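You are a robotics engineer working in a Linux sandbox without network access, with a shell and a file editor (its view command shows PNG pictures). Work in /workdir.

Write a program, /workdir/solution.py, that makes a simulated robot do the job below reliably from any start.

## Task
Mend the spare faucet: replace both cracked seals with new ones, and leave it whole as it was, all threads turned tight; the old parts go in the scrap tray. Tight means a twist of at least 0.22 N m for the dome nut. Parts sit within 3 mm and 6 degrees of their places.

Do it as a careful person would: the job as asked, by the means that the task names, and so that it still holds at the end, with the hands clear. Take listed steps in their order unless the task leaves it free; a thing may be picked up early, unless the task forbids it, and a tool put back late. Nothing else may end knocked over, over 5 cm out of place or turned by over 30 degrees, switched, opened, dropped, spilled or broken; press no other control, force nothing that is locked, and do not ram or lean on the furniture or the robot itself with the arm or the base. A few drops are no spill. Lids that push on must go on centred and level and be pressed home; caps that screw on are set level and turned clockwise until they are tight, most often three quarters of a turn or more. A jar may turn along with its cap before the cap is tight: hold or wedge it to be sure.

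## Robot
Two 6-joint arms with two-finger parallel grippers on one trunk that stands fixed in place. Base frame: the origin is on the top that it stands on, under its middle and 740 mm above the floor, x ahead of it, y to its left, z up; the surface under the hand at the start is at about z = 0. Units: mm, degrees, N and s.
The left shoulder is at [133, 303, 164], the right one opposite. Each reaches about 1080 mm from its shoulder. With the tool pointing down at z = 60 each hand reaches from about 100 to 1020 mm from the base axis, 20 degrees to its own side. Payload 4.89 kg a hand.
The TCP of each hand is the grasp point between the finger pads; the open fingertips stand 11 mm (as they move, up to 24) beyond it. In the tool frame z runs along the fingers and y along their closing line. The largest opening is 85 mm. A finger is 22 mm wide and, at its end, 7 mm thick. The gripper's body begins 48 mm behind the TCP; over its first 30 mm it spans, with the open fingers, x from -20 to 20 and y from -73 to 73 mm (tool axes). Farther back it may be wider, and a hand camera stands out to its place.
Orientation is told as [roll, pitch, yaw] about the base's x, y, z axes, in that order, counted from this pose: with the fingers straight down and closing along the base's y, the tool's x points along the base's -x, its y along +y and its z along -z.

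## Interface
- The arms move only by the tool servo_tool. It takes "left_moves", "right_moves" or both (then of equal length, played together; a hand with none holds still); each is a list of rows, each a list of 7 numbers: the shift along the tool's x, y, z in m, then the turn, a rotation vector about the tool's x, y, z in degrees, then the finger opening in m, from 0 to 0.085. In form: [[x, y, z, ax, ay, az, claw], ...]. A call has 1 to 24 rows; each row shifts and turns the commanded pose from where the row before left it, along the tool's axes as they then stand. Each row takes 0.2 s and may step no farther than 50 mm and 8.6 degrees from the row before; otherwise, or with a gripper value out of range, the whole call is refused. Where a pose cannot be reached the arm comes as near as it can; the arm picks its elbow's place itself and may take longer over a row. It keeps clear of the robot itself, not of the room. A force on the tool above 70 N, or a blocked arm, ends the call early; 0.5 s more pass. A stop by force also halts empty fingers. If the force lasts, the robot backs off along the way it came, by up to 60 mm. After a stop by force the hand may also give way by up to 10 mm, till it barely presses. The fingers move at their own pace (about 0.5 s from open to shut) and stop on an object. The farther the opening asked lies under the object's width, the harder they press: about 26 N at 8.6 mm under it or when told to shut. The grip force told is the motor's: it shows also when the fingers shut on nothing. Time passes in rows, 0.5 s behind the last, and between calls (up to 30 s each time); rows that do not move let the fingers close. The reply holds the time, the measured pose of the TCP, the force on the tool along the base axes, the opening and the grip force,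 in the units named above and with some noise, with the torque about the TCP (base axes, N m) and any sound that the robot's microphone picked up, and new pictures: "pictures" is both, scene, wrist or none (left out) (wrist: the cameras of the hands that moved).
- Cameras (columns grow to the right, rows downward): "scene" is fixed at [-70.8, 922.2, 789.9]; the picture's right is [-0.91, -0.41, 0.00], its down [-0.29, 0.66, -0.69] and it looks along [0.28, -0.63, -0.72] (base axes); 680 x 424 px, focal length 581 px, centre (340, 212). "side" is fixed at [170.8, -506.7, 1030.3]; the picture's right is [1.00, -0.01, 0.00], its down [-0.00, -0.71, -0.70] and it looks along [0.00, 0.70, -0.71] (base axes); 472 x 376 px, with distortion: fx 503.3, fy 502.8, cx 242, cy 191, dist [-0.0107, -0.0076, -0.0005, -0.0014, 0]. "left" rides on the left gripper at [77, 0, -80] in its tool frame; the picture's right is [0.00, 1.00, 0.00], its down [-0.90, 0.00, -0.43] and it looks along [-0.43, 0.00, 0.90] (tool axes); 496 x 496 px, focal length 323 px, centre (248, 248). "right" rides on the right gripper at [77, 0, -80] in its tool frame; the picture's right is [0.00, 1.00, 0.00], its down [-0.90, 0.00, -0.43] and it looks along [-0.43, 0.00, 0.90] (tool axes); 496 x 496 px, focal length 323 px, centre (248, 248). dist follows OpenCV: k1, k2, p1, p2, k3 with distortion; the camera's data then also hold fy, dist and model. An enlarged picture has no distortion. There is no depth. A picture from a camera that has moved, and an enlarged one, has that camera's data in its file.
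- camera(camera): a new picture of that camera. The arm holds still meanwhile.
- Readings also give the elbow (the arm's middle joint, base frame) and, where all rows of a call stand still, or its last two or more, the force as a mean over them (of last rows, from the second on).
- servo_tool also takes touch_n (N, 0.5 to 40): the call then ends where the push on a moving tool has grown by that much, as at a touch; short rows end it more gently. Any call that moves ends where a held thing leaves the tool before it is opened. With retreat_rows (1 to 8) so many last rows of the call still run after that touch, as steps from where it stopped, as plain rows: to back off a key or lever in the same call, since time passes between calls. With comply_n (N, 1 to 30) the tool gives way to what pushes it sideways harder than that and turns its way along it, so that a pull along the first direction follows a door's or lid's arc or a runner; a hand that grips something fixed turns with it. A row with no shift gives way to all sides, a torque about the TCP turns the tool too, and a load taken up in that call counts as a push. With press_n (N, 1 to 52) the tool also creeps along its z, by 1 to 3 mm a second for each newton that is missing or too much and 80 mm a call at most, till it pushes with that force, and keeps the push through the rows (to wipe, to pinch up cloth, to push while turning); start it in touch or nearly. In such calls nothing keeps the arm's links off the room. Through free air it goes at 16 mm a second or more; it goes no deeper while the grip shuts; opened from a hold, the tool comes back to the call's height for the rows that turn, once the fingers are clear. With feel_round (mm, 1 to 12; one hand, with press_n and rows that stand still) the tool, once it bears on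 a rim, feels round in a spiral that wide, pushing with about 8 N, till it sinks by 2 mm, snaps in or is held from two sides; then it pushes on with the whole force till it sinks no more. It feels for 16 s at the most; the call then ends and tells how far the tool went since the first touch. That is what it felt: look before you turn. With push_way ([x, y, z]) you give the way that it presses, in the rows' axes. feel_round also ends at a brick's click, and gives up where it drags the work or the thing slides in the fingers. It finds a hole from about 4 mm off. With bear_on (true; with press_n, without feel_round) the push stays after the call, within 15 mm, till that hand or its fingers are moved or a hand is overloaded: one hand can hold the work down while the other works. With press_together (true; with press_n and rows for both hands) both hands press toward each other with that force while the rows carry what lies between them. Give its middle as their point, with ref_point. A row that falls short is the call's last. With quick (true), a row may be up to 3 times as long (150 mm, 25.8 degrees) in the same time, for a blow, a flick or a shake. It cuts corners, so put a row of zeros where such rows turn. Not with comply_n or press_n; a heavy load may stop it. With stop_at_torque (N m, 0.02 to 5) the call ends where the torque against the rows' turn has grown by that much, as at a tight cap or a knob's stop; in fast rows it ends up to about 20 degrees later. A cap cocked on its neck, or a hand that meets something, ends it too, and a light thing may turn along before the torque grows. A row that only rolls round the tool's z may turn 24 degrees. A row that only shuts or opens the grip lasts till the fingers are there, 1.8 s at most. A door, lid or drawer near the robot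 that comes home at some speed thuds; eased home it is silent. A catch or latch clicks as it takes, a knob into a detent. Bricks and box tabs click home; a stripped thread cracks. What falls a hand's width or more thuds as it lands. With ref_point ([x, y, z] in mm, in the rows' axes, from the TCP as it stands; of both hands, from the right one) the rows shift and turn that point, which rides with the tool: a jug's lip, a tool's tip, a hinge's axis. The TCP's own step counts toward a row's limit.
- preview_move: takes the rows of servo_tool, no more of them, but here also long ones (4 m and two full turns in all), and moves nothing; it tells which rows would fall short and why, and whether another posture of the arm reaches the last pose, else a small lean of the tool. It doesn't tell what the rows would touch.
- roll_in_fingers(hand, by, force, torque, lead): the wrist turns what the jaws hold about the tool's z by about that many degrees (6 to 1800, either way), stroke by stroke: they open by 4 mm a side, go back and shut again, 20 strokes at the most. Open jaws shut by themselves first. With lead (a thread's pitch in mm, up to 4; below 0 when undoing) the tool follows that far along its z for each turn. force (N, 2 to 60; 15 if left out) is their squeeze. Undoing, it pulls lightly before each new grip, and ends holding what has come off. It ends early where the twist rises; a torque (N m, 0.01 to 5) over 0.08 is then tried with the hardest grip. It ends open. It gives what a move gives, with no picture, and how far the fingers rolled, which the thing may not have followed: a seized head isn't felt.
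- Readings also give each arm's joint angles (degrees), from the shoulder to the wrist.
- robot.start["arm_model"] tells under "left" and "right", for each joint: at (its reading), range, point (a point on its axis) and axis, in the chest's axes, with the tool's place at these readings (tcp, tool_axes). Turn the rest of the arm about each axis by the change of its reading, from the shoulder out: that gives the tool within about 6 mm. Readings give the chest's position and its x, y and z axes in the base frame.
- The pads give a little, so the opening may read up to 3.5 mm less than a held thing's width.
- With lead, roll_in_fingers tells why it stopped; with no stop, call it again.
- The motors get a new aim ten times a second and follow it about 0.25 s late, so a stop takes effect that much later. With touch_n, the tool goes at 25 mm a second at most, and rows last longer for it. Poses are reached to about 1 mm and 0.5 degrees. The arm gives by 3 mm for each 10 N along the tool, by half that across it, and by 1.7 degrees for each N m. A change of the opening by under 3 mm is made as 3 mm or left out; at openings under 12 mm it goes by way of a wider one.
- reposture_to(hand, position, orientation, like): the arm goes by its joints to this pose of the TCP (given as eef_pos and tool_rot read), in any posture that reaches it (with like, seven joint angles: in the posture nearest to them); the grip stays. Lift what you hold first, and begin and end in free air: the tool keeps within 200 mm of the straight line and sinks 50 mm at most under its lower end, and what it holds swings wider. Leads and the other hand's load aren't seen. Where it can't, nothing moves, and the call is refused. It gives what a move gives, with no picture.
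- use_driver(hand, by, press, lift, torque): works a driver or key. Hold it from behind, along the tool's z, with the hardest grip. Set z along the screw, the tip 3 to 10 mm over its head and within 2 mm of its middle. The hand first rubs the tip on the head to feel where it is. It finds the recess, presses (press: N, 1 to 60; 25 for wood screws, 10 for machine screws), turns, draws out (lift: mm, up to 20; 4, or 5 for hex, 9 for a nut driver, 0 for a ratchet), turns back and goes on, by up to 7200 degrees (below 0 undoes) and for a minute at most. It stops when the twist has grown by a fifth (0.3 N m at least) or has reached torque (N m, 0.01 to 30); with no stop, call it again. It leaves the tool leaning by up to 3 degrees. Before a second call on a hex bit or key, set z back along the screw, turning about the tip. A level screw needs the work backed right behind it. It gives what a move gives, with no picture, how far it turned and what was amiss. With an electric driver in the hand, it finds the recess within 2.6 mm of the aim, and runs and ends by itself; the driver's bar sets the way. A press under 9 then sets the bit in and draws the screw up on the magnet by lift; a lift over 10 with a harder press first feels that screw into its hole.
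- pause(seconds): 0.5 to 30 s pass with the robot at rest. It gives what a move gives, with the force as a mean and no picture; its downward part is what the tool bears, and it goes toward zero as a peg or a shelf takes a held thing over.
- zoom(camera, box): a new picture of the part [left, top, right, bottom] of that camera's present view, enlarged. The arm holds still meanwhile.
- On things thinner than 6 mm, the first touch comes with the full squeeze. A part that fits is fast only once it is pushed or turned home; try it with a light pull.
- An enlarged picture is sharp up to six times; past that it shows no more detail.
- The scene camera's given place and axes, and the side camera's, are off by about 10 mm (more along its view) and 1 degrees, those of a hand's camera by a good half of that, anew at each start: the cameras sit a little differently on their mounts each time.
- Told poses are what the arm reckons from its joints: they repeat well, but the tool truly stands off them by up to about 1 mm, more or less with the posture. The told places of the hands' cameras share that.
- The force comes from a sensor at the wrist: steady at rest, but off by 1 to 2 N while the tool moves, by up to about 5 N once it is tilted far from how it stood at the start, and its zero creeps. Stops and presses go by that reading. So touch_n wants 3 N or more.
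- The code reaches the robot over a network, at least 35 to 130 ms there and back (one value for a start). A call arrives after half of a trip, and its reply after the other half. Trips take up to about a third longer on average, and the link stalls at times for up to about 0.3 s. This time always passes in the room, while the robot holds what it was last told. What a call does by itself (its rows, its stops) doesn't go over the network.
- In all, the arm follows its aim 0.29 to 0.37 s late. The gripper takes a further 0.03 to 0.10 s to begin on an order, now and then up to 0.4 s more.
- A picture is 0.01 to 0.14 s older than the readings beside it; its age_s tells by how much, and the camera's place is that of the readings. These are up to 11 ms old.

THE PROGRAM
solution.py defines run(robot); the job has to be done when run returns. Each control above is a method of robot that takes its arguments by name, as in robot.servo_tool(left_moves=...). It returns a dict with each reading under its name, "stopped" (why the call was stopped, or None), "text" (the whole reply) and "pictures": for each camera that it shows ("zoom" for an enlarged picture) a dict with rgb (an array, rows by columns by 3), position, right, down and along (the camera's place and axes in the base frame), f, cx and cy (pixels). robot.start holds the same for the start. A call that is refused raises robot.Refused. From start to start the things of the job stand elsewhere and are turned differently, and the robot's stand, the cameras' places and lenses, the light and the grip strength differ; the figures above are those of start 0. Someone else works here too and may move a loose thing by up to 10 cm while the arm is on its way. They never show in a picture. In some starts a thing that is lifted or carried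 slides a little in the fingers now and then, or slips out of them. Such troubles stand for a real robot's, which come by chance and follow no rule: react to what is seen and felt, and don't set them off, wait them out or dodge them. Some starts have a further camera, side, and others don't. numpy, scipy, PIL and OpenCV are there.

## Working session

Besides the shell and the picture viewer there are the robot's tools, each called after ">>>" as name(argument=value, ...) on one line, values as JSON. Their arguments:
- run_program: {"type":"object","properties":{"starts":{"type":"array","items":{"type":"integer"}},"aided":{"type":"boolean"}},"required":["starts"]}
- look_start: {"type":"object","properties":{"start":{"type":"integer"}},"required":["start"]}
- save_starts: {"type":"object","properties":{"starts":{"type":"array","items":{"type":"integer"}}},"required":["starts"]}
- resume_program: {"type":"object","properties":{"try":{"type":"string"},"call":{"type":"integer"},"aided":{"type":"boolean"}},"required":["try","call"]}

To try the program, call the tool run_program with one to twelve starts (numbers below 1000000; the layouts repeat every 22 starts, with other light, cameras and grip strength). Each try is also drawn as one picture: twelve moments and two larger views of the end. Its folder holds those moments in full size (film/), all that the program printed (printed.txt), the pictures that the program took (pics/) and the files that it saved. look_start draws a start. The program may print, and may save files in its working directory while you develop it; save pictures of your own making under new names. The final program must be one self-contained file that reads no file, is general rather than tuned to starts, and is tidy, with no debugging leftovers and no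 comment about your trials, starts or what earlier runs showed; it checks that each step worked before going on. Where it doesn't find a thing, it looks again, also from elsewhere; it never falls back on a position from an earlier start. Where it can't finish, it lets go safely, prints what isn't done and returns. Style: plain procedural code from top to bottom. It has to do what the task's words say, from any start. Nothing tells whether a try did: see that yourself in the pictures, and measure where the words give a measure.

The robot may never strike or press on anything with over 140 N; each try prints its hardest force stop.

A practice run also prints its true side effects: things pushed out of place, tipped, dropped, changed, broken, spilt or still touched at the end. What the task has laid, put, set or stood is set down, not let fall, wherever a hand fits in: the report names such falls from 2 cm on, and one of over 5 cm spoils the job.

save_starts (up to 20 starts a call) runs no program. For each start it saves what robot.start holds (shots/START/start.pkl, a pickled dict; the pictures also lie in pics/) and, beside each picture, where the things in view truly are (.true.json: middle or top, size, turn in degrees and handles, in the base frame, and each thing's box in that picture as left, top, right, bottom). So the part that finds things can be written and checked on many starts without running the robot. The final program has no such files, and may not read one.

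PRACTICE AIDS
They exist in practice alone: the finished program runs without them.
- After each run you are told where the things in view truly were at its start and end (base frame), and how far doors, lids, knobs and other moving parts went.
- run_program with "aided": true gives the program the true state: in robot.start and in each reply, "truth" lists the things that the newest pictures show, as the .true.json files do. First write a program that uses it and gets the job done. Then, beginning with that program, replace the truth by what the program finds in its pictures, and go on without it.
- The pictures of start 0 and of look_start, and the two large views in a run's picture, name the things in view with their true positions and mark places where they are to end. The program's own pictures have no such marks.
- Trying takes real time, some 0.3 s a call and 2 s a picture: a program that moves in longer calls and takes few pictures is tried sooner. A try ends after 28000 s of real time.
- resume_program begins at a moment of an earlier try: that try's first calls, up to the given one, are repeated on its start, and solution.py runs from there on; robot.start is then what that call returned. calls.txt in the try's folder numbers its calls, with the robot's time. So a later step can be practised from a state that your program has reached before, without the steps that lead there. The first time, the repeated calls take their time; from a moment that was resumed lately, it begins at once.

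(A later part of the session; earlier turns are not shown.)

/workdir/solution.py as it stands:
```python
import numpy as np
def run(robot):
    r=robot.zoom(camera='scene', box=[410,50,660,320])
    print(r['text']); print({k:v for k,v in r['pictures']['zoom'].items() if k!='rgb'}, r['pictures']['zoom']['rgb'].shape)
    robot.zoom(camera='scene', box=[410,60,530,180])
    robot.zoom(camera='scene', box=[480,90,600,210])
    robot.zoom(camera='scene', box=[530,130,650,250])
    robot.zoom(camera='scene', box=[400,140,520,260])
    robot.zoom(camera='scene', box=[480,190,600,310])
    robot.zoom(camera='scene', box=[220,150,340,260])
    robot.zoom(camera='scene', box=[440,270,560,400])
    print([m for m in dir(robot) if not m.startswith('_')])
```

>>> run_program(starts=[7], aided=true)

```text
start 7: the program ran to its end; ended at 1 s after 8 calls; force stops 0; side effects: none; picture: runs/003_start7/film.png
truly, at the start (base frame, mm): seal middle [336.0, 232.0, 5.0], turned -139.0 degrees; swivel spout middle [226.0, 555.0, 89.0], turned -114.0 degrees; seal middle [325.0, 151.0, 5.0], turned 162.0 degrees; dome nut middle [255.0, 620.0, 115.0], turned -90.0 degrees; cracked seal middle [255.0, 620.0, 97.0], turned -90.0 degrees; fix scrap top [255.0, 396.0, 4.0], turned 82.0 degrees; vent cap middle [315.0, -75.0, 8.0], turned -90.0 degrees; seedling pot middle [313.0, -155.0, 24.0], turned -90.0 degrees; seedling pot middle [240.0, -115.0, 24.0], turned -90.0 degrees; spares block middle [250.0, 145.0, 10.0], turned -90.0 degrees; seedling pot middle [240.0, -195.0, 24.0], turned -90.0 degrees; leaflet middle [524.0, 312.0, 133.0], turned -103.0 degrees; seedling pot middle [313.0, -235.0, 24.0], turned -90.0 degrees
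truly, at the end (base frame, mm): seal middle [336.0, 232.0, 5.0], turned -139.0 degrees; swivel spout middle [226.0, 555.0, 89.0], turned -114.0 degrees; seal middle [325.0, 151.0, 5.0], turned 162.0 degrees; dome nut middle [255.0, 620.0, 115.0], turned -90.0 degrees; cracked seal middle [255.0, 620.0, 97.0], turned -90.0 degrees; fix scrap top [255.0, 396.0, 4.0], turned 82.0 degrees; vent cap middle [315.0, -75.0, 8.0], turned -90.0 degrees; seedling pot middle [313.0, -155.0, 24.0], turned -90.0 degrees; seedling pot middle [240.0, -115.0, 24.0], turned -90.0 degrees; spares block middle [250.0, 145.0, 10.0], turned -90.0 degrees; seedling pot middle [240.0, -195.0, 24.0], turned -90.0 degrees; leaflet middle [524.0, 312.0, 133.0], turned -103.0 degrees; seedling pot middle [313.0, -235.0, 24.0], turned -90.0 degrees
1.57 times; it has an f, cx and cy of its own
{'position': array([-308.7,   14.5,  830.7]), 'right': array([ 0.6513, -0.7588,  0.    ]), 'down': array([-0.5278, -0.453 , -0.7185]), 'along': array([ 0.5452,  0.468 , -0.6955]), 'f': 914.7, 'cx': 146.1, 'cy': 254.4, 'age_s': 0.043} (424, 680, 3)
['Refused', 'start']
```

```bash
cd /workdir; ls -R runs/003_start7 | head -70; cat runs/003_start7/calls.txt; cat runs/003_start7/printed.txt
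```

```text
runs/003_start7:
calls.txt
film
film.png
pics
printed.txt
solution.py

runs/003_start7/film:
00_0s.png
01_0s.png
02_0s.png
03_0s.png
04_0s.png
05_0s.png
06_1s.png
07_1s.png
08_1s.png
09_1s.png
10_1s.png
11_1s.png

runs/003_start7/pics:
000_left.json
000_left.png
000_right.json
000_right.png
000_scene.json
000_scene.png
000_side.json
000_side.png
001_zoom.json
001_zoom.png
002_zoom.json
002_zoom.png
003_zoom.json
003_zoom.png
004_zoom.json
004_zoom.png
005_zoom.json
005_zoom.png
006_zoom.json
006_zoom.png
007_zoom.json
007_zoom.png
008_zoom.json
008_zoom.png
1 0.1 s zoom
2 0.2 s zoom
3 0.2 s zoom
4 0.3 s zoom
5 0.4 s zoom
6 0.5 s zoom
7 0.6 s zoom
8 0.7 s zoom
1.57 times; it has an f, cx and cy of its own
{'position': array([-308.7,   14.5,  830.7]), 'right': array([ 0.6513, -0.7588,  0.    ]), 'down': array([-0.5278, -0.453 , -0.7185]), 'along': array([ 0.5452,  0.468 , -0.6955]), 'f': 914.7, 'cx': 146.1, 'cy': 254.4, 'age_s': 0.043} (424, 680, 3)
['Refused', 'start']
```

```bash
cd /workdir; cat > mont.py <<'E'
import sys
from PIL import Image, ImageDraw
def mont(files,out,cols=2,scale=1.0,label=True):
    ims=[Image.open(f).convert('RGB') for f in files]
    if scale!=1: ims=[i.resize((int(i.width*scale),int(i.height*scale)),Image.LANCZOS) for i in ims]
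    w=max(i.width for i in ims);h=max(i.height for i in ims)
    W=Image.new('RGB',(w*cols,h*((len(ims)+cols-1)//cols)))
    d=ImageDraw.Draw(W)
    for j,i in enumerate(ims):
        W.paste(i,((j%cols)*w,(j//cols)*h))
        if label: d.text(((j%cols)*w+3,(j//cols)*h+3),'/'.join(files[j].split('/')[1::2]),fill=(255,255,0))
    W.save(out)
if __name__=='__main__':
    mont(sys.argv[4:],sys.argv[1],int(sys.argv[2]),float(sys.argv[3]))
E
python3 mont.py pics/m.png 2 1 runs/003_start7/pics/00[1-8]_zoom.png
```

```text
(no output)
```

View /workdir/pics/m.png

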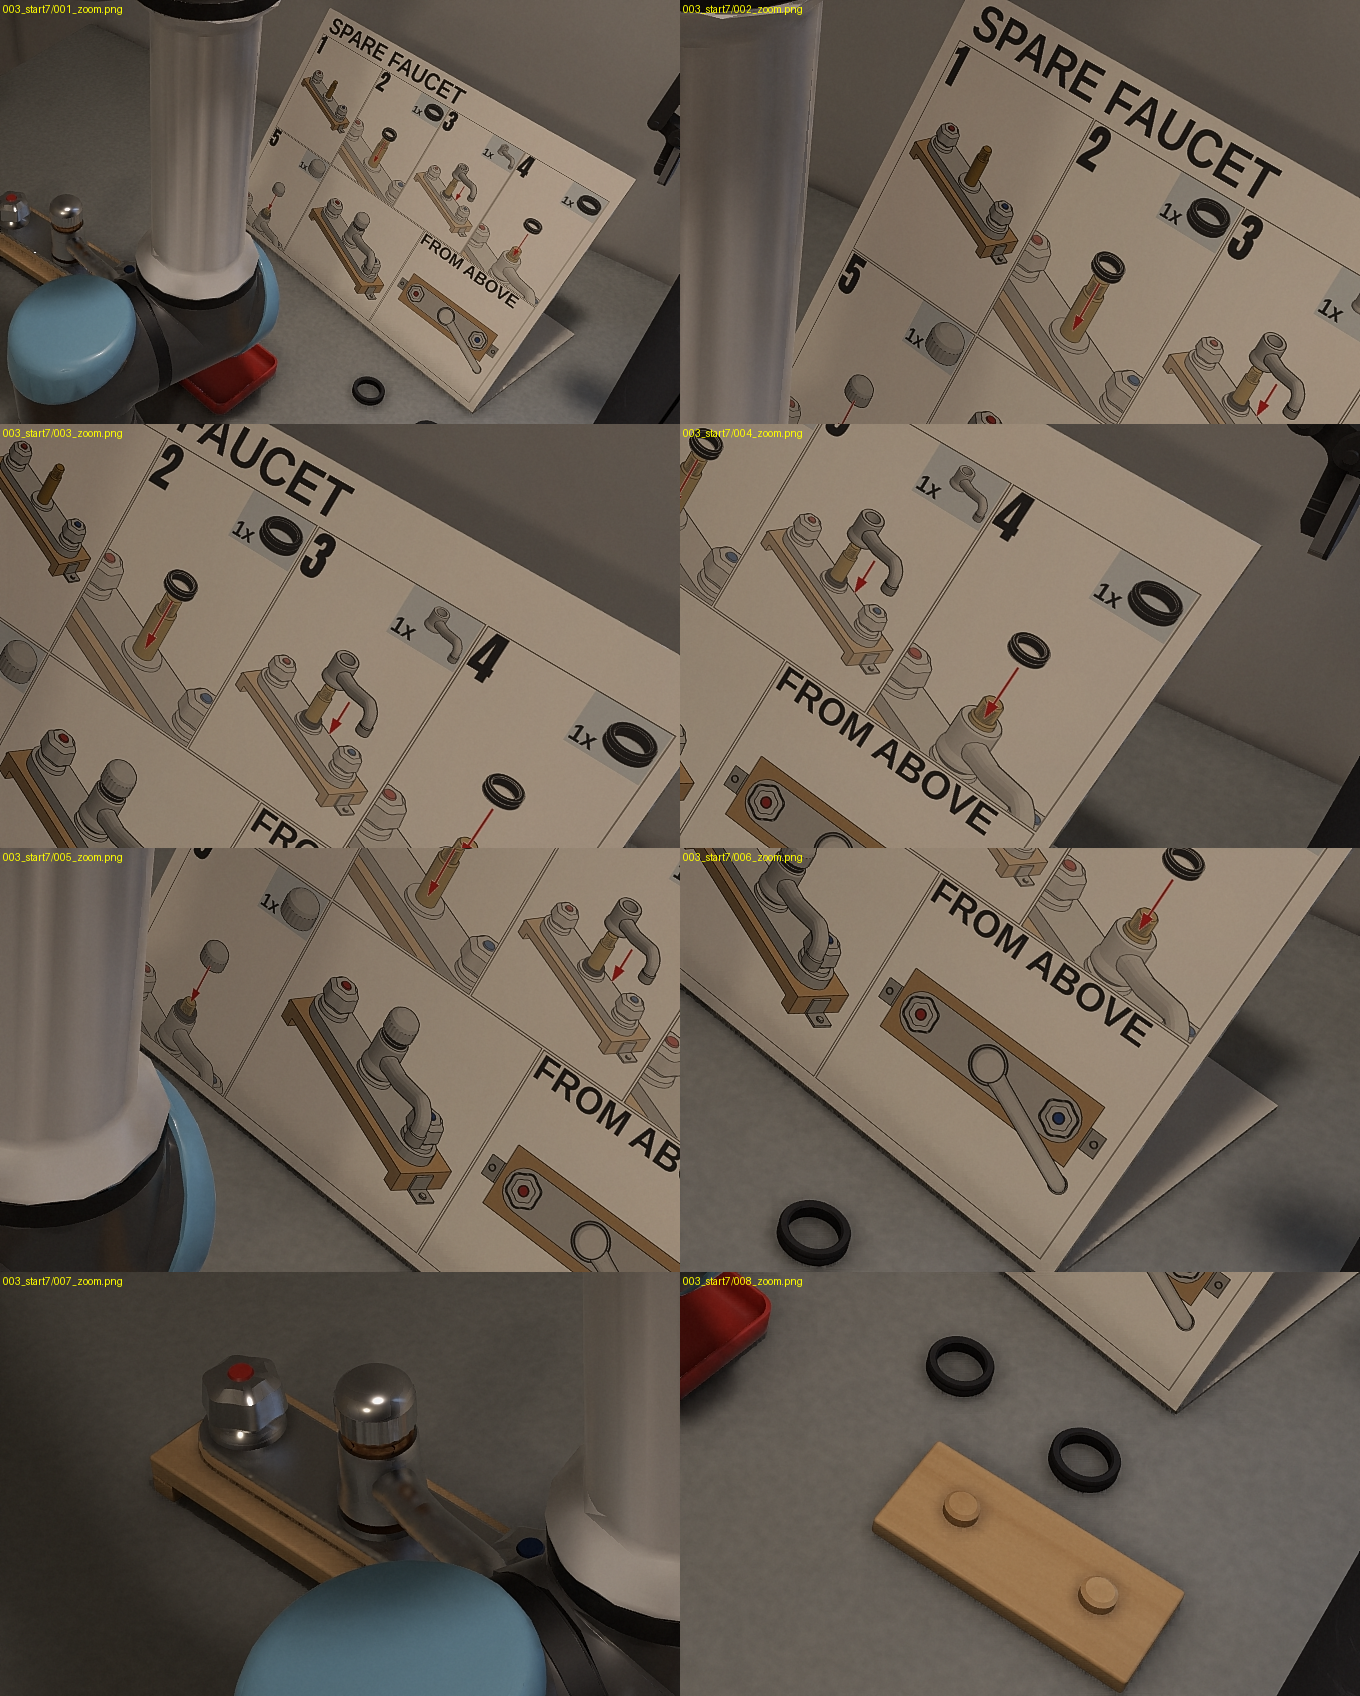

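```bash
cd /workdir; cat > lib0.py <<'E'
import numpy as np, pickle
from scipy.spatial.transform import Rotation as Rot
np.set_printoptions(precision=2,suppress=True,linewidth=200)
R0=np.diag([-1.,1.,-1.])
def rpy(r,p,y): return Rot.from_euler('xyz',[r,p,y],degrees=True).as_matrix()@R0
def to_rpy(R): return Rot.from_matrix(R@R0).as_euler('xyz',degrees=True)
class S: pass
G=S()
def init(robot):
    G.robot=robot; G.last=robot.start; G.grip={h:min(85.,robot.start[h+'_gripper_width']) for h in('left','right')}
def pose(h): return np.array(G.last[h+'_eef_pos']), rpy(*G.last[h+'_tool_rot'])
def show(r,h,tag=''):
    print(tag,'t',r['time_s'],'p',r[h+'_eef_pos'],'r',r[h+'_tool_rot'],'F',r[h+'_ft_force'],'T',r[h+'_torque'],'w',r[h+'_gripper_width'],r[h+'_gripper_force'],'q',r[h+'_joint angles'],'STOP',r['stopped'])
    extra=[l for l in r['text'].split('\n') if not l.startswith(('time_s','left_','right_','chest'))]
    if extra: print('    ',extra)
def call(name,h=None,tag='',**k):
    r=getattr(G.robot,name)(**k)
    if 'left_eef_pos' in r: G.last=r
    if h: show(r,h,tag or name)
    return r
def rows_to(p0,Ra,p1,Rb,w,step=40,astep=8):
    rv=Rot.from_matrix(Ra.T@Rb).as_rotvec(degrees=True)
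    n=int(max(1,np.ceil(np.linalg.norm(p1-p0)/step),np.ceil(np.linalg.norm(rv)/astep)))
    rows=[];R=Ra
    for i in range(n):
        d=R.T@(p1-p0)/n/1000
        rows.append([*map(float,d),*map(float,rv/n),w/1000])
        R=R@Rot.from_rotvec(rv/n,degrees=True).as_matrix()
    return rows
def move(h,p=None,R=None,w=None,step=40,astep=8,tag='move',**k):
    p0,Ra=pose(h)
    p=p0 if p is None else np.array(p,float); R=Ra if R is None else R
    if w is not None: G.grip[h]=w
    rows=rows_to(p0,Ra,p,R,G.grip[h],step,astep)
    for i in range(0,len(rows),24):
        r=call('servo_tool',h,tag,**{h+'_moves':rows[i:i+24]},**k)
        if r['stopped']: break
    return r
def grip(h,w,n=1,**k):
    G.grip[h]=w
    return call('servo_tool',h,'grip%g'%w,**{h+'_moves':[[0,0,0,0,0,0,w/1000]]*n},**k)
def rel(h,d,rv=(0,0,0),n=1,tag='rel',**k):
    return call('servo_tool',h,tag,**{h+'_moves':[[*[float(v)/1000/n for v in d],*[float(v)/n for v in rv],G.grip[h]/1000]]*n},**k)
def proj(c,P):
    d=np.asarray(P,float)-c['position']
    z=d@c['along']; return np.stack([c['cx']+c['f']*(d@c['right'])/z,c['cy']+c['f']*(d@c['down'])/z],-1)
def handcam(h):
    p,R=pose(h)
    return dict(position=p+R@[77,0,-80],right=R@[0,1,0],down=R@[-.9026,0,-.4305],along=R@[-.4305,0,.9026],f=322.8,cx=248,cy=248)
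def zoom_at(h,P,rad,cam=None):
    c=cam or handcam(h); u,v=proj(c,P); s=rad*c['f']/((np.array(P)-c['position'])@c['along'])
    s=max(s,20)
    return G.robot.zoom(camera=h,box=[int(max(0,u-s)),int(max(0,v-s)),int(min(496,u+s)),int(min(496,v+s))])
def thing(name,r=None):
    return [t for t in (r or G.robot.start)['truth'] if t['name']==name]
def look_R(cam_dir,up_hint=None):
    pass
E
cat > exp.py <<'E'
def run(robot):
    init(robot)
    print(type(robot.start['truth']), robot.start['truth'])
    n=np.array(thing('dome nut')[0]['centre']); print(n)
    h='left'
    move(h,[400,760,330],rpy(0,0,0))
    move(h,[340,620,300],rpy(0,0,0))
    robot.camera(camera='left')
    zoom_at(h,n-[0,0,30],70)
    zoom_at(h,n+[-40,-100,-10],90)
    robot.camera(camera='scene')
    # side view from +y
    move(h,[400,760,300],rpy(0,0,0))
    move(h,[400,760,200],rpy(0,0,-110))
    move(h,[360,740,90],rpy(0,-30,-140))
    robot.camera(camera='left')
    zoom_at(h,n-[0,0,40],70)
    zoom_at(h,n+[-40,-100,-10],90)
    robot.camera(camera='scene')
E
cat lib0.py exp.py > solution.py
```

```text
(no output)
```

>>> run_program(starts=[7], aided=true)

```text
start 7: the program ran to its end; ended at 10 s after 13 calls; force stops 0; side effects: none; picture: runs/004_start7/film.png
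truly, at the start (base frame, mm): seal middle [336.0, 232.0, 5.0], turned -139.0 degrees; swivel spout middle [226.0, 555.0, 89.0], turned -114.0 degrees; seal middle [325.0, 151.0, 5.0], turned 162.0 degrees; dome nut middle [255.0, 620.0, 115.0], turned -90.0 degrees; cracked seal middle [255.0, 620.0, 97.0], turned -90.0 degrees; fix scrap top [255.0, 396.0, 4.0], turned 82.0 degrees; vent cap middle [315.0, -75.0, 8.0], turned -90.0 degrees; seedling pot middle [313.0, -155.0, 24.0], turned -90.0 degrees; seedling pot middle [240.0, -115.0, 24.0], turned -90.0 degrees; spares block middle [250.0, 145.0, 10.0], turned -90.0 degrees; seedling pot middle [240.0, -195.0, 24.0], turned -90.0 degrees; leaflet middle [524.0, 312.0, 133.0], turned -103.0 degrees; seedling pot middle [313.0, -235.0, 24.0], turned -90.0 degrees
truly, at the end (base frame, mm): seal middle [336.0, 232.0, 5.0], turned -139.0 degrees; swivel spout middle [226.0, 555.0, 89.0], turned -114.0 degrees; seal middle [325.0, 151.0, 5.0], turned 162.0 degrees; dome nut middle [255.0, 620.0, 115.0], turned -90.0 degrees; cracked seal middle [255.0, 620.0, 49.0], turned -90.0 degrees; cracked seal middle [255.0, 620.0, 97.0], turned -90.0 degrees; fix scrap top [255.0, 396.0, 4.0], turned 82.0 degrees; vent cap middle [315.0, -75.0, 8.0], turned -90.0 degrees; seedling pot middle [313.0, -155.0, 24.0], turned -90.0 degrees; seedling pot middle [240.0, -115.0, 24.0], turned -90.0 degrees; spares block middle [250.0, 145.0, 10.0], turned -90.0 degrees; scrap tray middle [255.0, 396.0, 11.0], turned 82.0 degrees; seedling pot middle [240.0, -195.0, 24.0], turned -90.0 degrees; leaflet middle [524.0, 312.0, 133.0], turned -103.0 degrees; seedling pot middle [313.0, -235.0, 24.0], turned -90.0 degrees
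 97.0], 'size': [36.0, 36.0, 10.0], 'yaw': -90.0, 'tilt': 0, 'foot_top_z': [92.0, 102.0]}, {'name': 'fix scrap', 'top': [255.0, 396.0, 4.0], 'size': [124.0, 94.0], 'yaw': 82.0}, {'name': 'vent cap', 'centre': [315.0, -75.0, 8.0], 'size': [40.0, 40.0, 16.0], 'yaw': -90.0, 'tilt': 0, 'foot_top_z': [0.0, 16.0]}, {'name': 'seedling pot', 'centre': [313.0, -155.0, 24.0], 'size': [49.0, 49.0, 48.0], 'yaw': -90.0, 'tilt': 0, 'foot_top_z': [0.0, 48.0]}, {'name': 'seedling pot', 'centre': [240.0, -115.0, 24.0], 'size': [49.0, 49.0, 48.0], 'yaw': -90.0, 'tilt': 0, 'foot_top_z': [0.0, 48.0]}, {'name': 'spares block', 'centre': [250.0, 145.0, 10.0], 'size': [140.0, 64.0, 20.0], 'yaw': -90.0, 'tilt': 0, 'foot_top_z': [0.0, 20.0]}, {'name': 'seedling pot', 'centre': [240.0, -195.0, 24.0], 'size': [49.0, 49.0, 48.0], 'yaw': -90.0, 'tilt': 0, 'foot_top_z': [0.0, 48.0]}, {'name': 'leaflet', 'centre': [524.0, 312.0, 133.0], 'size': [420.0, 193.0, 265.0], 'yaw': -103.0, 'tilt': 0, 'foot_top_z': [0.0, 265.0]}, {'name': 'seedling pot', 'centre': [313.0, -235.0, 24.0], 'size': [49.0, 49.0, 48.0], 'yaw': -90.0, 'tilt': 0, 'foot_top_z': [0.0, 48.0]}]
[255. 620. 115.]
move t 1.3 p [400.0, 759.5, 329.7] r [0.1, 0.1, 0.0] F [0.1, 0.4, 0.3] T [-0.07, 0.0, 0.0] w 85.1 0.0 q [-61.1, -4.0, 0.0, 96.4, 92.3, 90.1, -61.1] STOP None
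     ["left joints allow a turn about the tool's z of: [110.0, -230.0]"]
move t 2.8 p [339.7, 620.5, 300.4] r [0.1, -0.1, 0.0] F [-0.3, -0.4, 0.3] T [0.07, -0.06, -0.01] w 85.1 0.0 q [-58.5, -24.4, 0.0, 115.7, 91.5, 90.0, -58.5] STOP None
     ["left joints allow a turn about the tool's z of: [110.0, -230.0]"]
move t 4.7 p [400.2, 760.5, 299.6] r [-0.2, 0.2, 0.0] F [0.0, -0.7, -0.3] T [0.13, -0.05, 0.0] w 85.1 0.0 q [-61.2, -3.5, 0.0, 100.2, 96.5, 90.0, -61.2] STOP None
     ["left joints allow a turn about the tool's z of: [110.0, -230.0]"]
move t 8.2 p [400.5, 760.4, 200.0] r [0.1, -0.2, -110.0] F [-0.1, -0.4, 0.0] T [0.08, -0.06, 0.01] w 85.1 0.1 q [-61.3, -0.1, 0.0, 112.1, 111.8, 89.8, -171.2] STOP None
     ["left joints allow a turn about the tool's z of: [0.0, -340.0]"]
move t 9.3 p [394.7, 755.8, 181.6] r [-1.2, -4.8, -114.3] F [-0.1, -0.3, 0.3] T [0.06, -0.04, 0.01] w 85.1 0.1 q [-61.1, 2.4, 0.0, 111.3, 108.8, 90.8, -175.4] STOP None
     ['left hand out of reach, approached as far as the arm can: row 2 (row 2: joint 6 at its end (1 is at the shoulder); short by 20.0 mm and 7.0 degrees)', "left joints allow a turn about the tool's z of: [0.0, -350.0]"]
```

```bash
cd /workdir; ls runs/004_start7/pics; python3 mont.py pics/m.png 3 1 $(ls runs/004_start7/pics/*.png | tail -n +5)
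```

```text
000_left.json
000_left.png
000_right.json
000_right.png
000_scene.json
000_scene.png
000_side.json
000_side.png
003_left.json
003_left.png
004_zoom.json
004_zoom.png
005_zoom.json
005_zoom.png
006_scene.json
006_scene.png
011_left.json
011_left.png
012_zoom.json
012_zoom.png
013_zoom.json
013_zoom.png
014_scene.json
014_scene.png
```

View /workdir/pics/m.png

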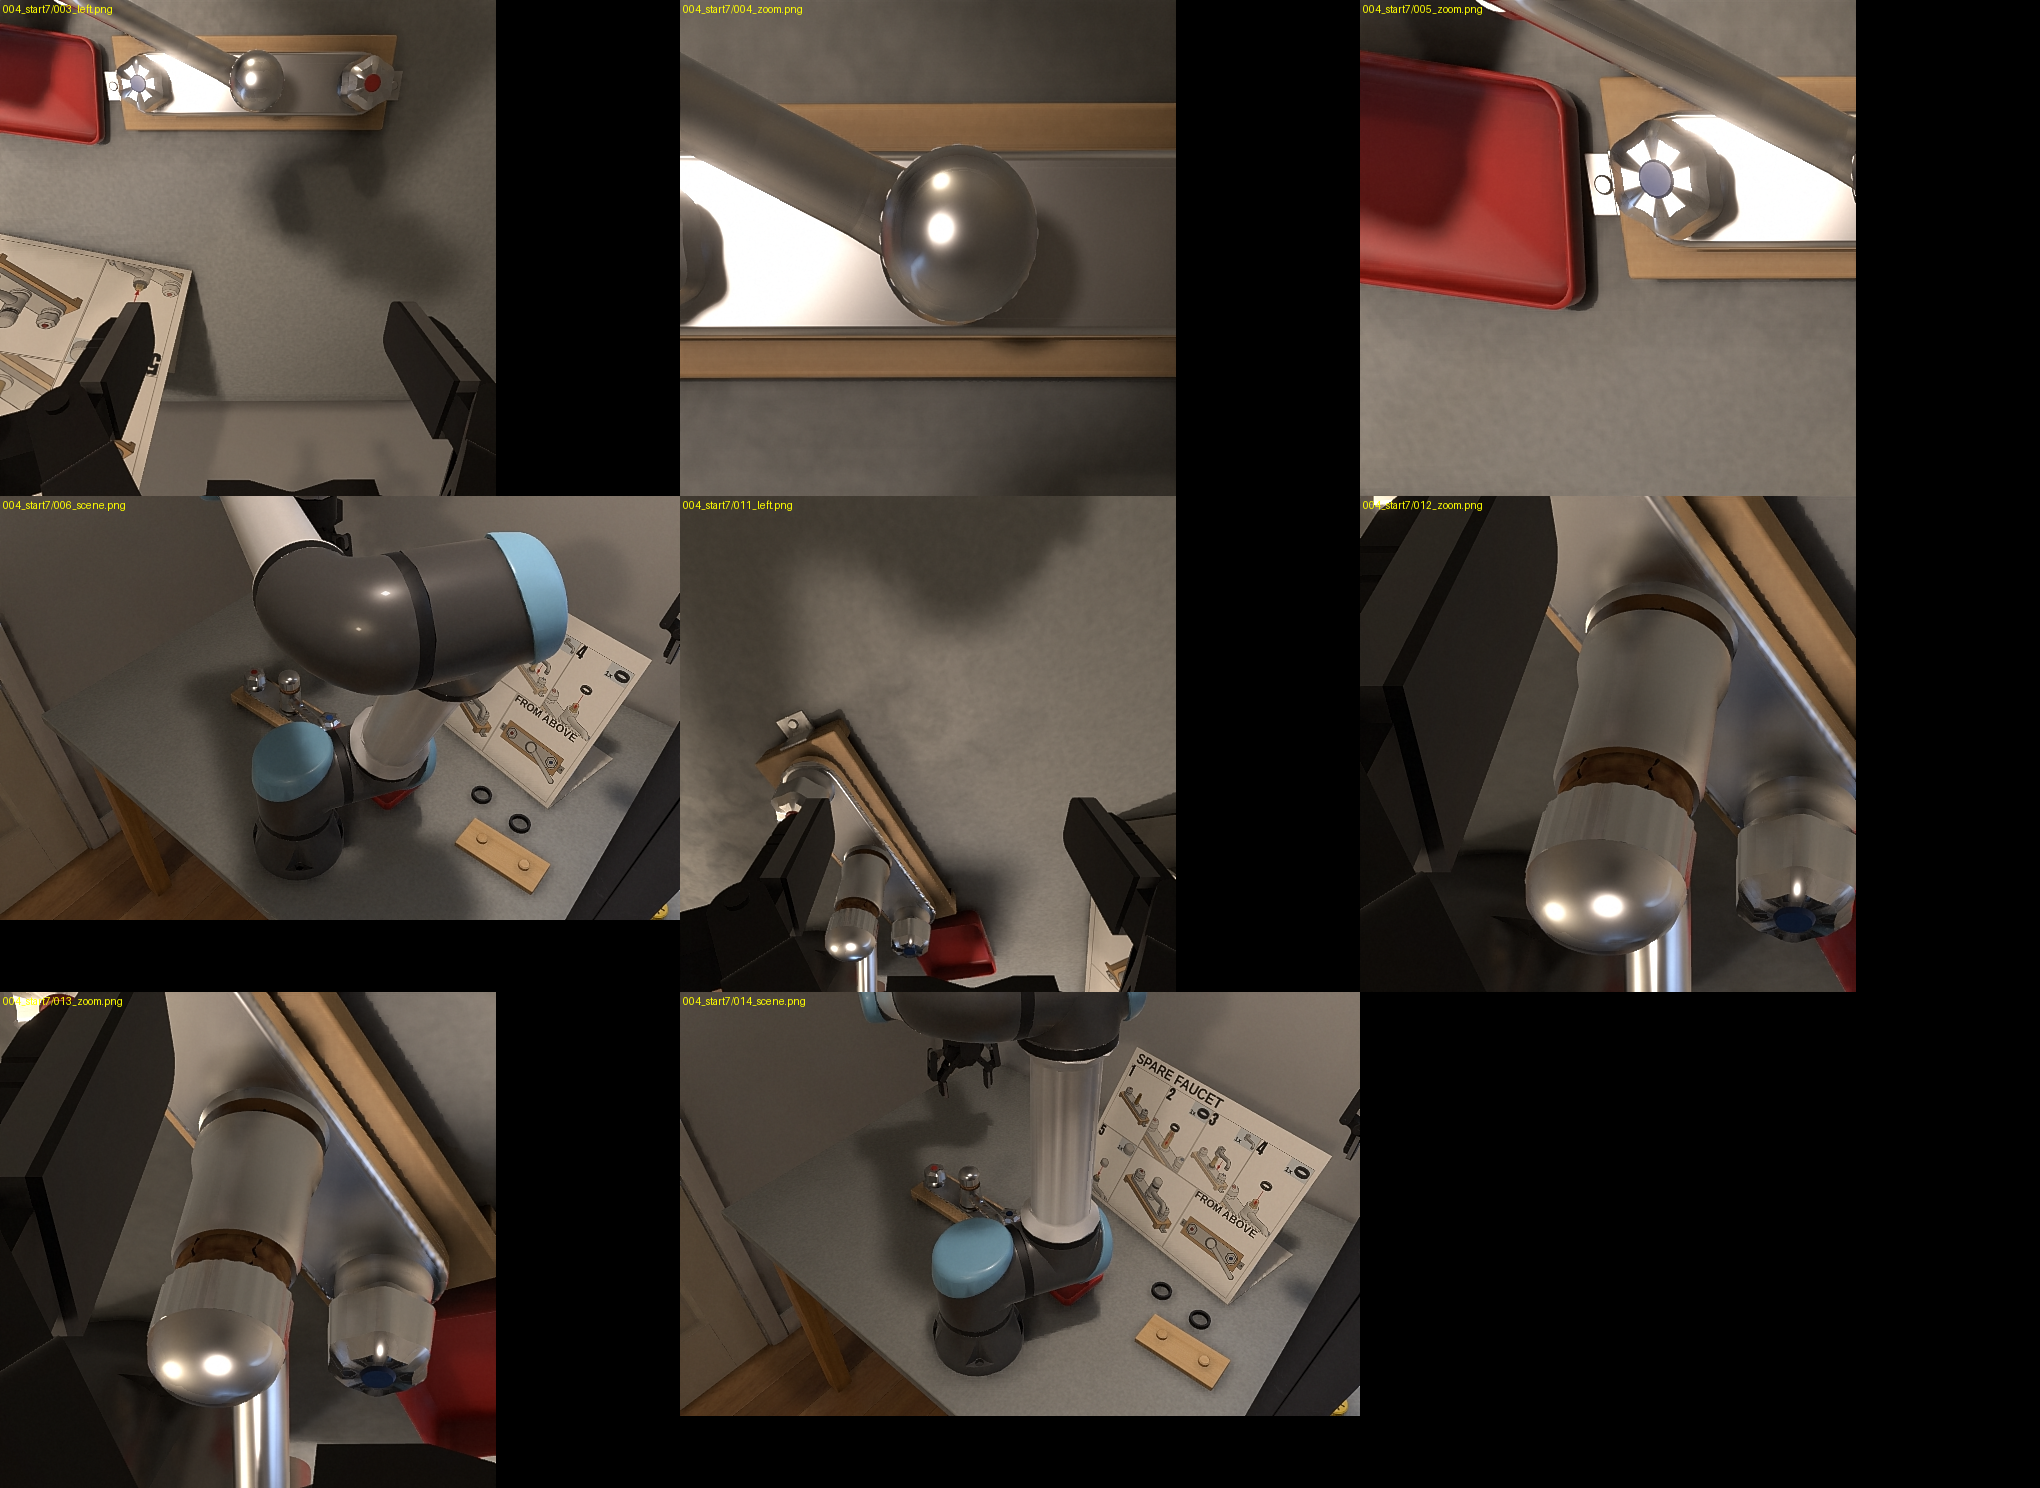

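```bash
cd /workdir; cat > exp.py <<'E'
def run(robot):
    init(robot)
    n=np.array(thing('dome nut')[0]['centre']); print(n)
    h='left'
    move(h,[420,760,200],rpy(0,0,0))
    for w in (85,60,46,36,20,0):
        move(h,[420,760,32],rpy(0,0,0),w=w)
        r=rel(h,[0,0,25],n=12,touch_n=4,tag='touch%d'%w)
        call('pause',h,seconds=0.5)
    move(h,[420,760,200],rpy(0,0,0),w=85)
    move(h,[420,700,200],rpy(0,0,90))
    move(h,[420,700,200],rpy(0,0,160))
    move(h,[420,620,150],rpy(0,-35,170))
    move(h,[420,580,60],rpy(0,-45,170))
    robot.camera(camera='left')
    zoom_at(h,n-[0,0,40],70)
    zoom_at(h,n+[-40,-100,-20],90)
    zoom_at(h,n+[0,100,-40],60)
    robot.camera(camera='scene')
E
cat lib0.py exp.py > solution.py
```

```text
(no output)
```

>>> run_program(starts=[7], aided=true)

```text
start 7: the program ran to its end; ended at 40 s after 29 calls; force stops 0; side effects: none; picture: runs/005_start7/film.png
truly, at the start (base frame, mm): seal middle [336.0, 232.0, 5.0], turned -139.0 degrees; swivel spout middle [226.0, 555.0, 89.0], turned -114.0 degrees; seal middle [325.0, 151.0, 5.0], turned 162.0 degrees; dome nut middle [255.0, 620.0, 115.0], turned -90.0 degrees; cracked seal middle [255.0, 620.0, 97.0], turned -90.0 degrees; fix scrap top [255.0, 396.0, 4.0], turned 82.0 degrees; vent cap middle [315.0, -75.0, 8.0], turned -90.0 degrees; seedling pot middle [313.0, -155.0, 24.0], turned -90.0 degrees; seedling pot middle [240.0, -115.0, 24.0], turned -90.0 degrees; spares block middle [250.0, 145.0, 10.0], turned -90.0 degrees; seedling pot middle [240.0, -195.0, 24.0], turned -90.0 degrees; leaflet middle [524.0, 312.0, 133.0], turned -103.0 degrees; seedling pot middle [313.0, -235.0, 24.0], turned -90.0 degrees
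truly, at the end (base frame, mm): seal middle [336.0, 232.0, 5.0], turned -139.0 degrees; swivel spout middle [226.0, 555.0, 89.0], turned -114.0 degrees; seal middle [325.0, 151.0, 5.0], turned 162.0 degrees; dome nut middle [255.0, 620.0, 115.0], turned -90.0 degrees; cracked seal middle [255.0, 620.0, 49.0], turned -90.0 degrees; cracked seal middle [255.0, 620.0, 97.0], turned -90.0 degrees; fix scrap top [255.0, 396.0, 4.0], turned 82.0 degrees; scrap tray middle [255.0, 396.0, 11.0], turned 82.0 degrees; leaflet middle [524.0, 312.0, 133.0], turned -103.0 degrees; vent cap middle [315.0, -75.0, 8.0], turned -90.0 degrees; seedling pot middle [313.0, -155.0, 24.0], turned -90.0 degrees; seedling pot middle [240.0, -115.0, 24.0], turned -90.0 degrees; spares block middle [250.0, 145.0, 10.0], turned -90.0 degrees; seedling pot middle [240.0, -195.0, 24.0], turned -90.0 degrees; seedling pot middle [313.0, -235.0, 24.0], turned -90.0 degrees
 -230.0]", "stopped in row 7 (left hand): the force on the tool changed by as much as was asked; the commanded pose now lies on the row's line, as far along as the tool got"]
pause t 25.5 p [420.5, 760.0, 23.3] r [-0.4, 0.2, 0.0] F [-0.8, 0.3, 0.2] T [-0.02, -0.15, 0.0] w 20.5 0.1 q [-59.0, 17.8, 0.0, 122.8, 140.1, 90.0, -59.0] STOP None
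move t 26.4 p [418.8, 759.9, 31.5] r [0.4, 0.2, 0.0] F [-0.4, 0.3, -0.6] T [-0.05, -0.08, -0.03] w 0.0 24.2 q [-59.0, 16.5, 0.0, 123.0, 139.8, 90.3, -59.0] STOP None
     ["left joints allow a turn about the tool's z of: [110.0, -230.0]"]
touch0 t 28.3 p [419.6, 760.4, 23.3] r [0.3, 0.2, 0.0] F [0.3, -0.4, 1.0] T [0.06, 0.0, -0.01] w 0.0 24.0 q [-59.0, 17.6, 0.0, 123.3, 141.1, 90.3, -59.0] STOP stopped in row 6 (left hand): the force on the tool changed by as much as was asked; the commanded pose now lies on the row's line, as far along as the tool got
     ["left joints allow a turn about the tool's z of: [110.0, -230.0]", "stopped in row 6 (left hand): the force on the tool changed by as much as was asked; the commanded pose now lies on the row's line, as far along as the tool got"]
pause t 29.4 p [419.6, 760.4, 23.3] r [0.3, 0.2, 0.0] F [0.2, -0.4, 0.9] T [0.06, -0.02, -0.02] w 0.0 23.6 q [-59.0, 17.6, 0.0, 123.3, 141.1, 90.3, -59.0] STOP None
move t 31.1 p [419.6, 759.8, 199.6] r [0.2, -0.3, 0.0] F [-0.2, -0.3, -0.6] T [0.05, -0.05, -0.03] w 85.1 0.0 q [-59.2, 1.5, 0.0, 110.6, 112.4, 89.8, -59.2] STOP None
     ["left joints allow a turn about the tool's z of: [110.0, -230.0]"]
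move t 34.2 p [419.6, 700.5, 199.6] r [0.3, 0.1, 90.3] F [0.3, 0.0, 0.0] T [-0.01, 0.03, -0.02] w 85.1 0.1 q [-55.0, -3.6, 0.0, 115.4, 111.6, 90.2, 35.3] STOP None
     ["left joints allow a turn about the tool's z of: [210.0, -140.0]"]
move t 36.7 p [420.4, 699.8, 200.1] r [0.0, 0.0, 159.9] F [-0.6, 0.2, -0.6] T [-0.02, -0.11, -0.02] w 85.1 0.1 q [-54.9, -3.7, 0.0, 115.6, 111.8, 90.0, 105.0] STOP None
     ["left joints allow a turn about the tool's z of: [280.0, -70.0]"]
move t 38.4 p [419.8, 619.6, 150.4] r [-0.2, -34.9, 169.9] F [0.5, 0.6, -0.6] T [-0.1, 0.11, 0.03] w 85.1 0.0 q [-34.2, 10.2, 0.0, 108.6, 92.4, 113.7, 141.3] STOP None
     ["left joints allow a turn about the tool's z of: [310.0, -30.0]"]
move t 39.7 p [420.4, 579.6, 59.6] r [0.2, -44.8, 169.8] F [1.1, -0.2, -0.2] T [-0.05, 0.11, -0.01] w 85.1 0.1 q [-28.1, 22.1, 0.0, 110.5, 94.5, 115.8, 150.8] STOP None
     ["left joints allow a turn about the tool's z of: [320.0, -20.0]"]
```

```bash
cd /workdir; grep -E "^touch|^pause" runs/005_start7/printed.txt | cut -c1-150; python3 mont.py pics/m.png 3 1 $(ls runs/005_start7/pics/*.png | tail -n +5)
```

```text
touch85 t 6.8 p [420.5, 760.0, 10.0] r [0.0, -0.2, 0.0] F [-0.8, 0.1, 1.2] T [0.0, -0.13, -0.01] w 85.1 0.1 q [-59.1, 19.3, 0.0, 123.6, 143.1, 89.9, -
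pause t 7.9 p [420.5, 760.0, 10.0] r [0.0, -0.2, 0.0] F [-0.6, 0.3, 1.1] T [-0.05, -0.11, 0.0] w 85.1 0.2 q [-59.1, 19.3, 0.0, 123.7, 143.1, 89.9, -59
touch60 t 11.2 p [419.9, 759.6, 18.2] r [0.0, -0.1, 0.0] F [0.2, 0.4, 1.2] T [-0.04, 0.01, -0.02] w 60.5 0.1 q [-59.1, 18.3, 0.0, 123.4, 141.7, 89.9, 
pause t 12.2 p [419.9, 759.6, 18.2] r [0.0, -0.2, 0.0] F [-0.2, 0.3, 0.7] T [-0.06, -0.04, -0.01] w 60.5 0.1 q [-59.1, 18.2, 0.0, 123.4, 141.8, 89.8, 
touch46 t 15.9 p [419.8, 760.6, 20.9] r [0.3, 0.1, 0.0] F [0.1, 0.6, 0.9] T [-0.09, -0.02, 0.03] w 46.4 0.1 q [-59.0, 18.0, 0.0, 123.3, 141.4, 90.3, -
pause t 17.0 p [419.8, 760.6, 21.0] r [0.3, 0.2, 0.0] F [-0.1, 0.7, 0.6] T [-0.1, -0.07, 0.02] w 46.4 0.3 q [-59.0, 18.0, 0.0, 123.3, 141.4, 90.3, -59
touch36 t 20.5 p [420.1, 759.9, 22.3] r [-0.1, -0.1, 0.0] F [0.1, 0.1, 1.2] T [-0.02, -0.01, 0.0] w 36.3 0.0 q [-59.1, 17.8, 0.0, 123.2, 141.0, 89.8, 
pause t 21.6 p [420.1, 759.9, 22.3] r [-0.1, -0.2, 0.0] F [0.1, 0.3, 0.6] T [-0.06, 0.0, 0.0] w 36.3 0.1 q [-59.1, 17.8, 0.0, 123.2, 141.0, 89.8, -59.
touch20 t 24.4 p [420.5, 760.0, 23.3] r [-0.3, 0.2, 0.0] F [-0.9, 0.3, 0.5] T [-0.02, -0.15, 0.01] w 20.5 0.0 q [-59.0, 17.8, 0.0, 122.8, 140.1, 90.0,
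pause t 25.5 p [420.5, 760.0, 23.3] r [-0.4, 0.2, 0.0] F [-0.8, 0.3, 0.2] T [-0.02, -0.15, 0.0] w 20.5 0.1 q [-59.0, 17.8, 0.0, 122.8, 140.1, 90.0, -5
touch0 t 28.3 p [419.6, 760.4, 23.3] r [0.3, 0.2, 0.0] F [0.3, -0.4, 1.0] T [0.06, 0.0, -0.01] w 0.0 24.0 q [-59.0, 17.6, 0.0, 123.3, 141.1, 90.3, -59
pause t 29.4 p [419.6, 760.4, 23.3] r [0.3, 0.2, 0.0] F [0.2, -0.4, 0.9] T [0.06, -0.02, -0.02] w 0.0 23.6 q [-59.0, 17.6, 0.0, 123.3, 141.1, 90.3, -5
```

View /workdir/pics/m.png

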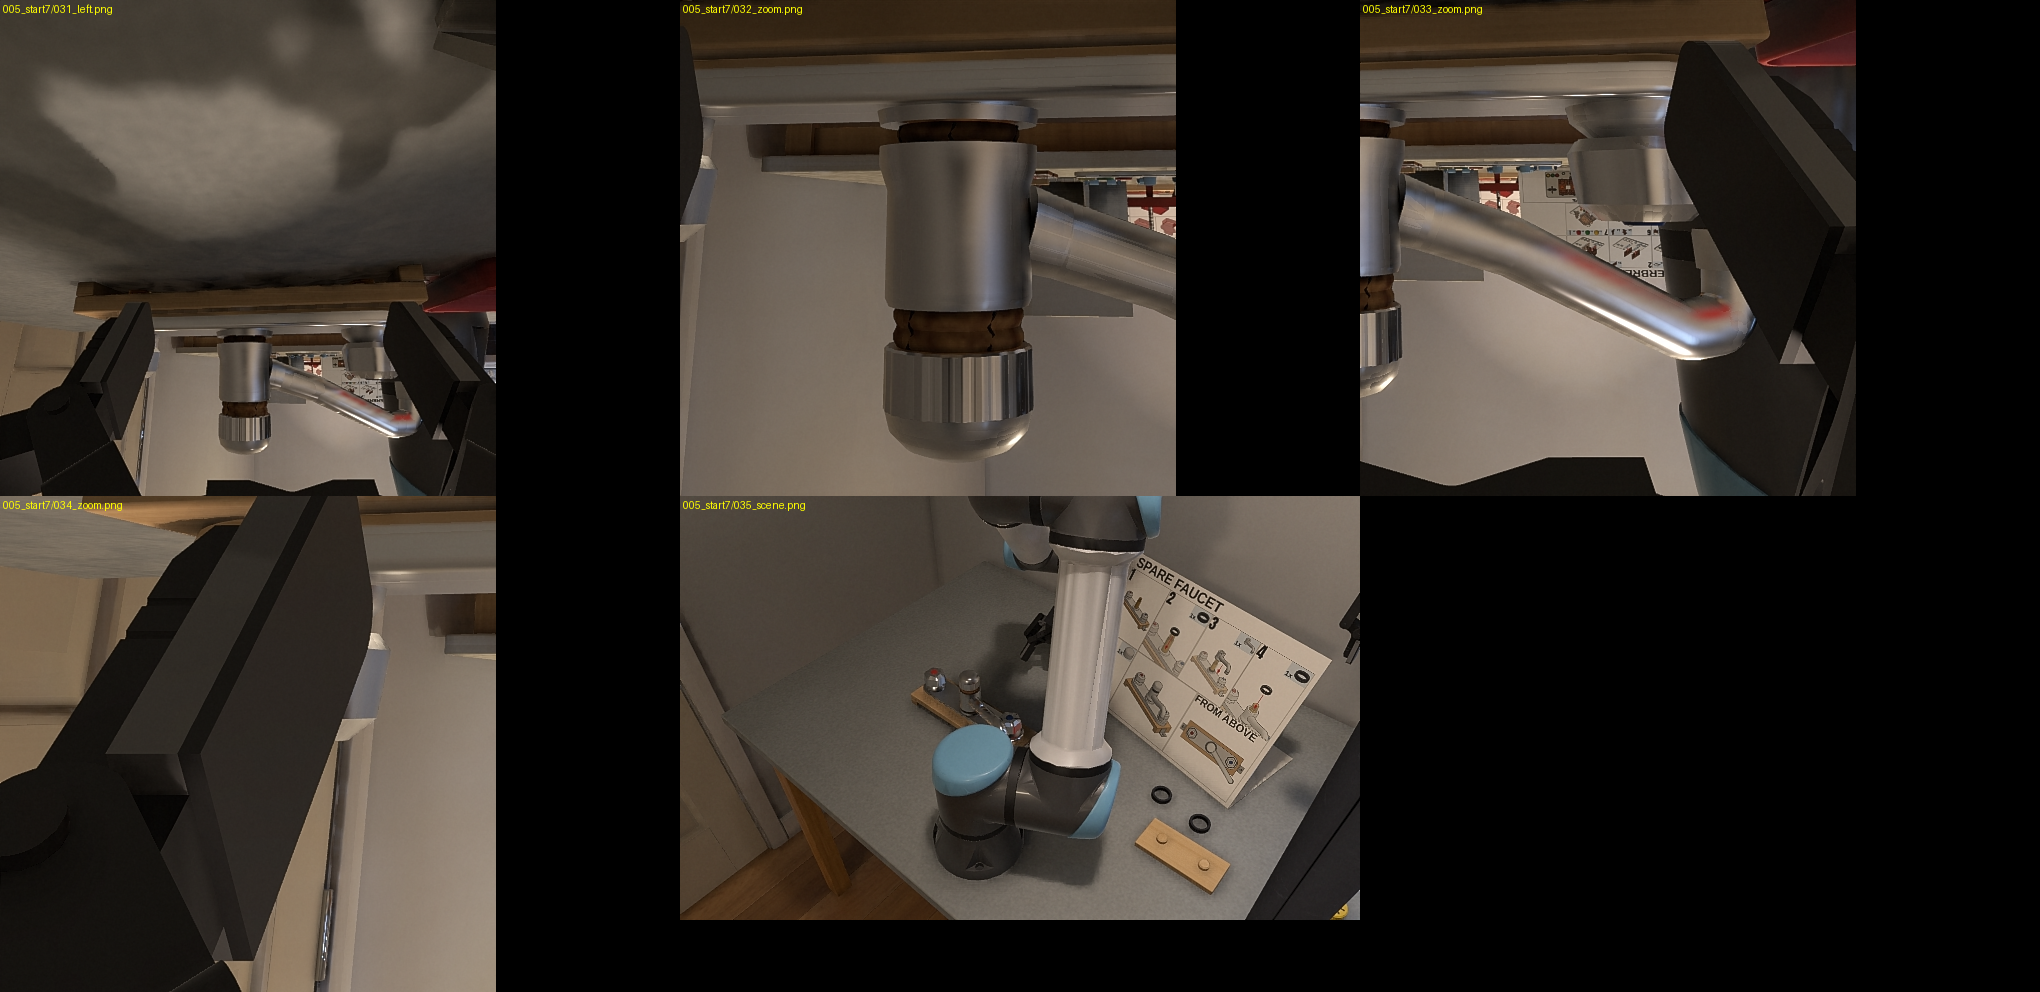

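```bash
cd /workdir; cat >> lib0.py <<'E'
def tr(names=('dome nut','cracked seal','swivel spout','seal'),cam='left'):
    r=G.robot.camera(camera=cam)
    print('   TRUTH','; '.join(f"{t['name']} {t['centre']} y{t['yaw']} t{t['tilt']}" for t in r.get('truth',[]) if t['name'] in names))
    return r
E
sed -i 's/    if extra: print/    extra=[e for e in extra if "joints allow" not in e and e!=r["stopped"]]\n    if extra: print/' lib0.py
cat > exp.py <<'E'
def run(robot):
    init(robot)
    n=np.array(thing('dome nut')[0]['centre']); print(n)
    h='left'
    move(h,[340,700,250],rpy(0,0,0))
    move(h,[255,620,180],rpy(0,0,60),w=56)
    tr()
    move(h,[255,620,126],rpy(0,0,60))
    tr()
    grip(h,30)
    tr()
    for i in range(3):
        rel(h,[0,0,0],[0,0,-20],n=4)
        tr()
    for i in range(6):
        r=call('roll_in_fingers',h,hand=h,by=-180,force=20,lead=-2)
        tr()
        if r[h+'_gripper_force']>5: break
E
cat lib0.py exp.py > solution.py
```

```text
(no output)
```

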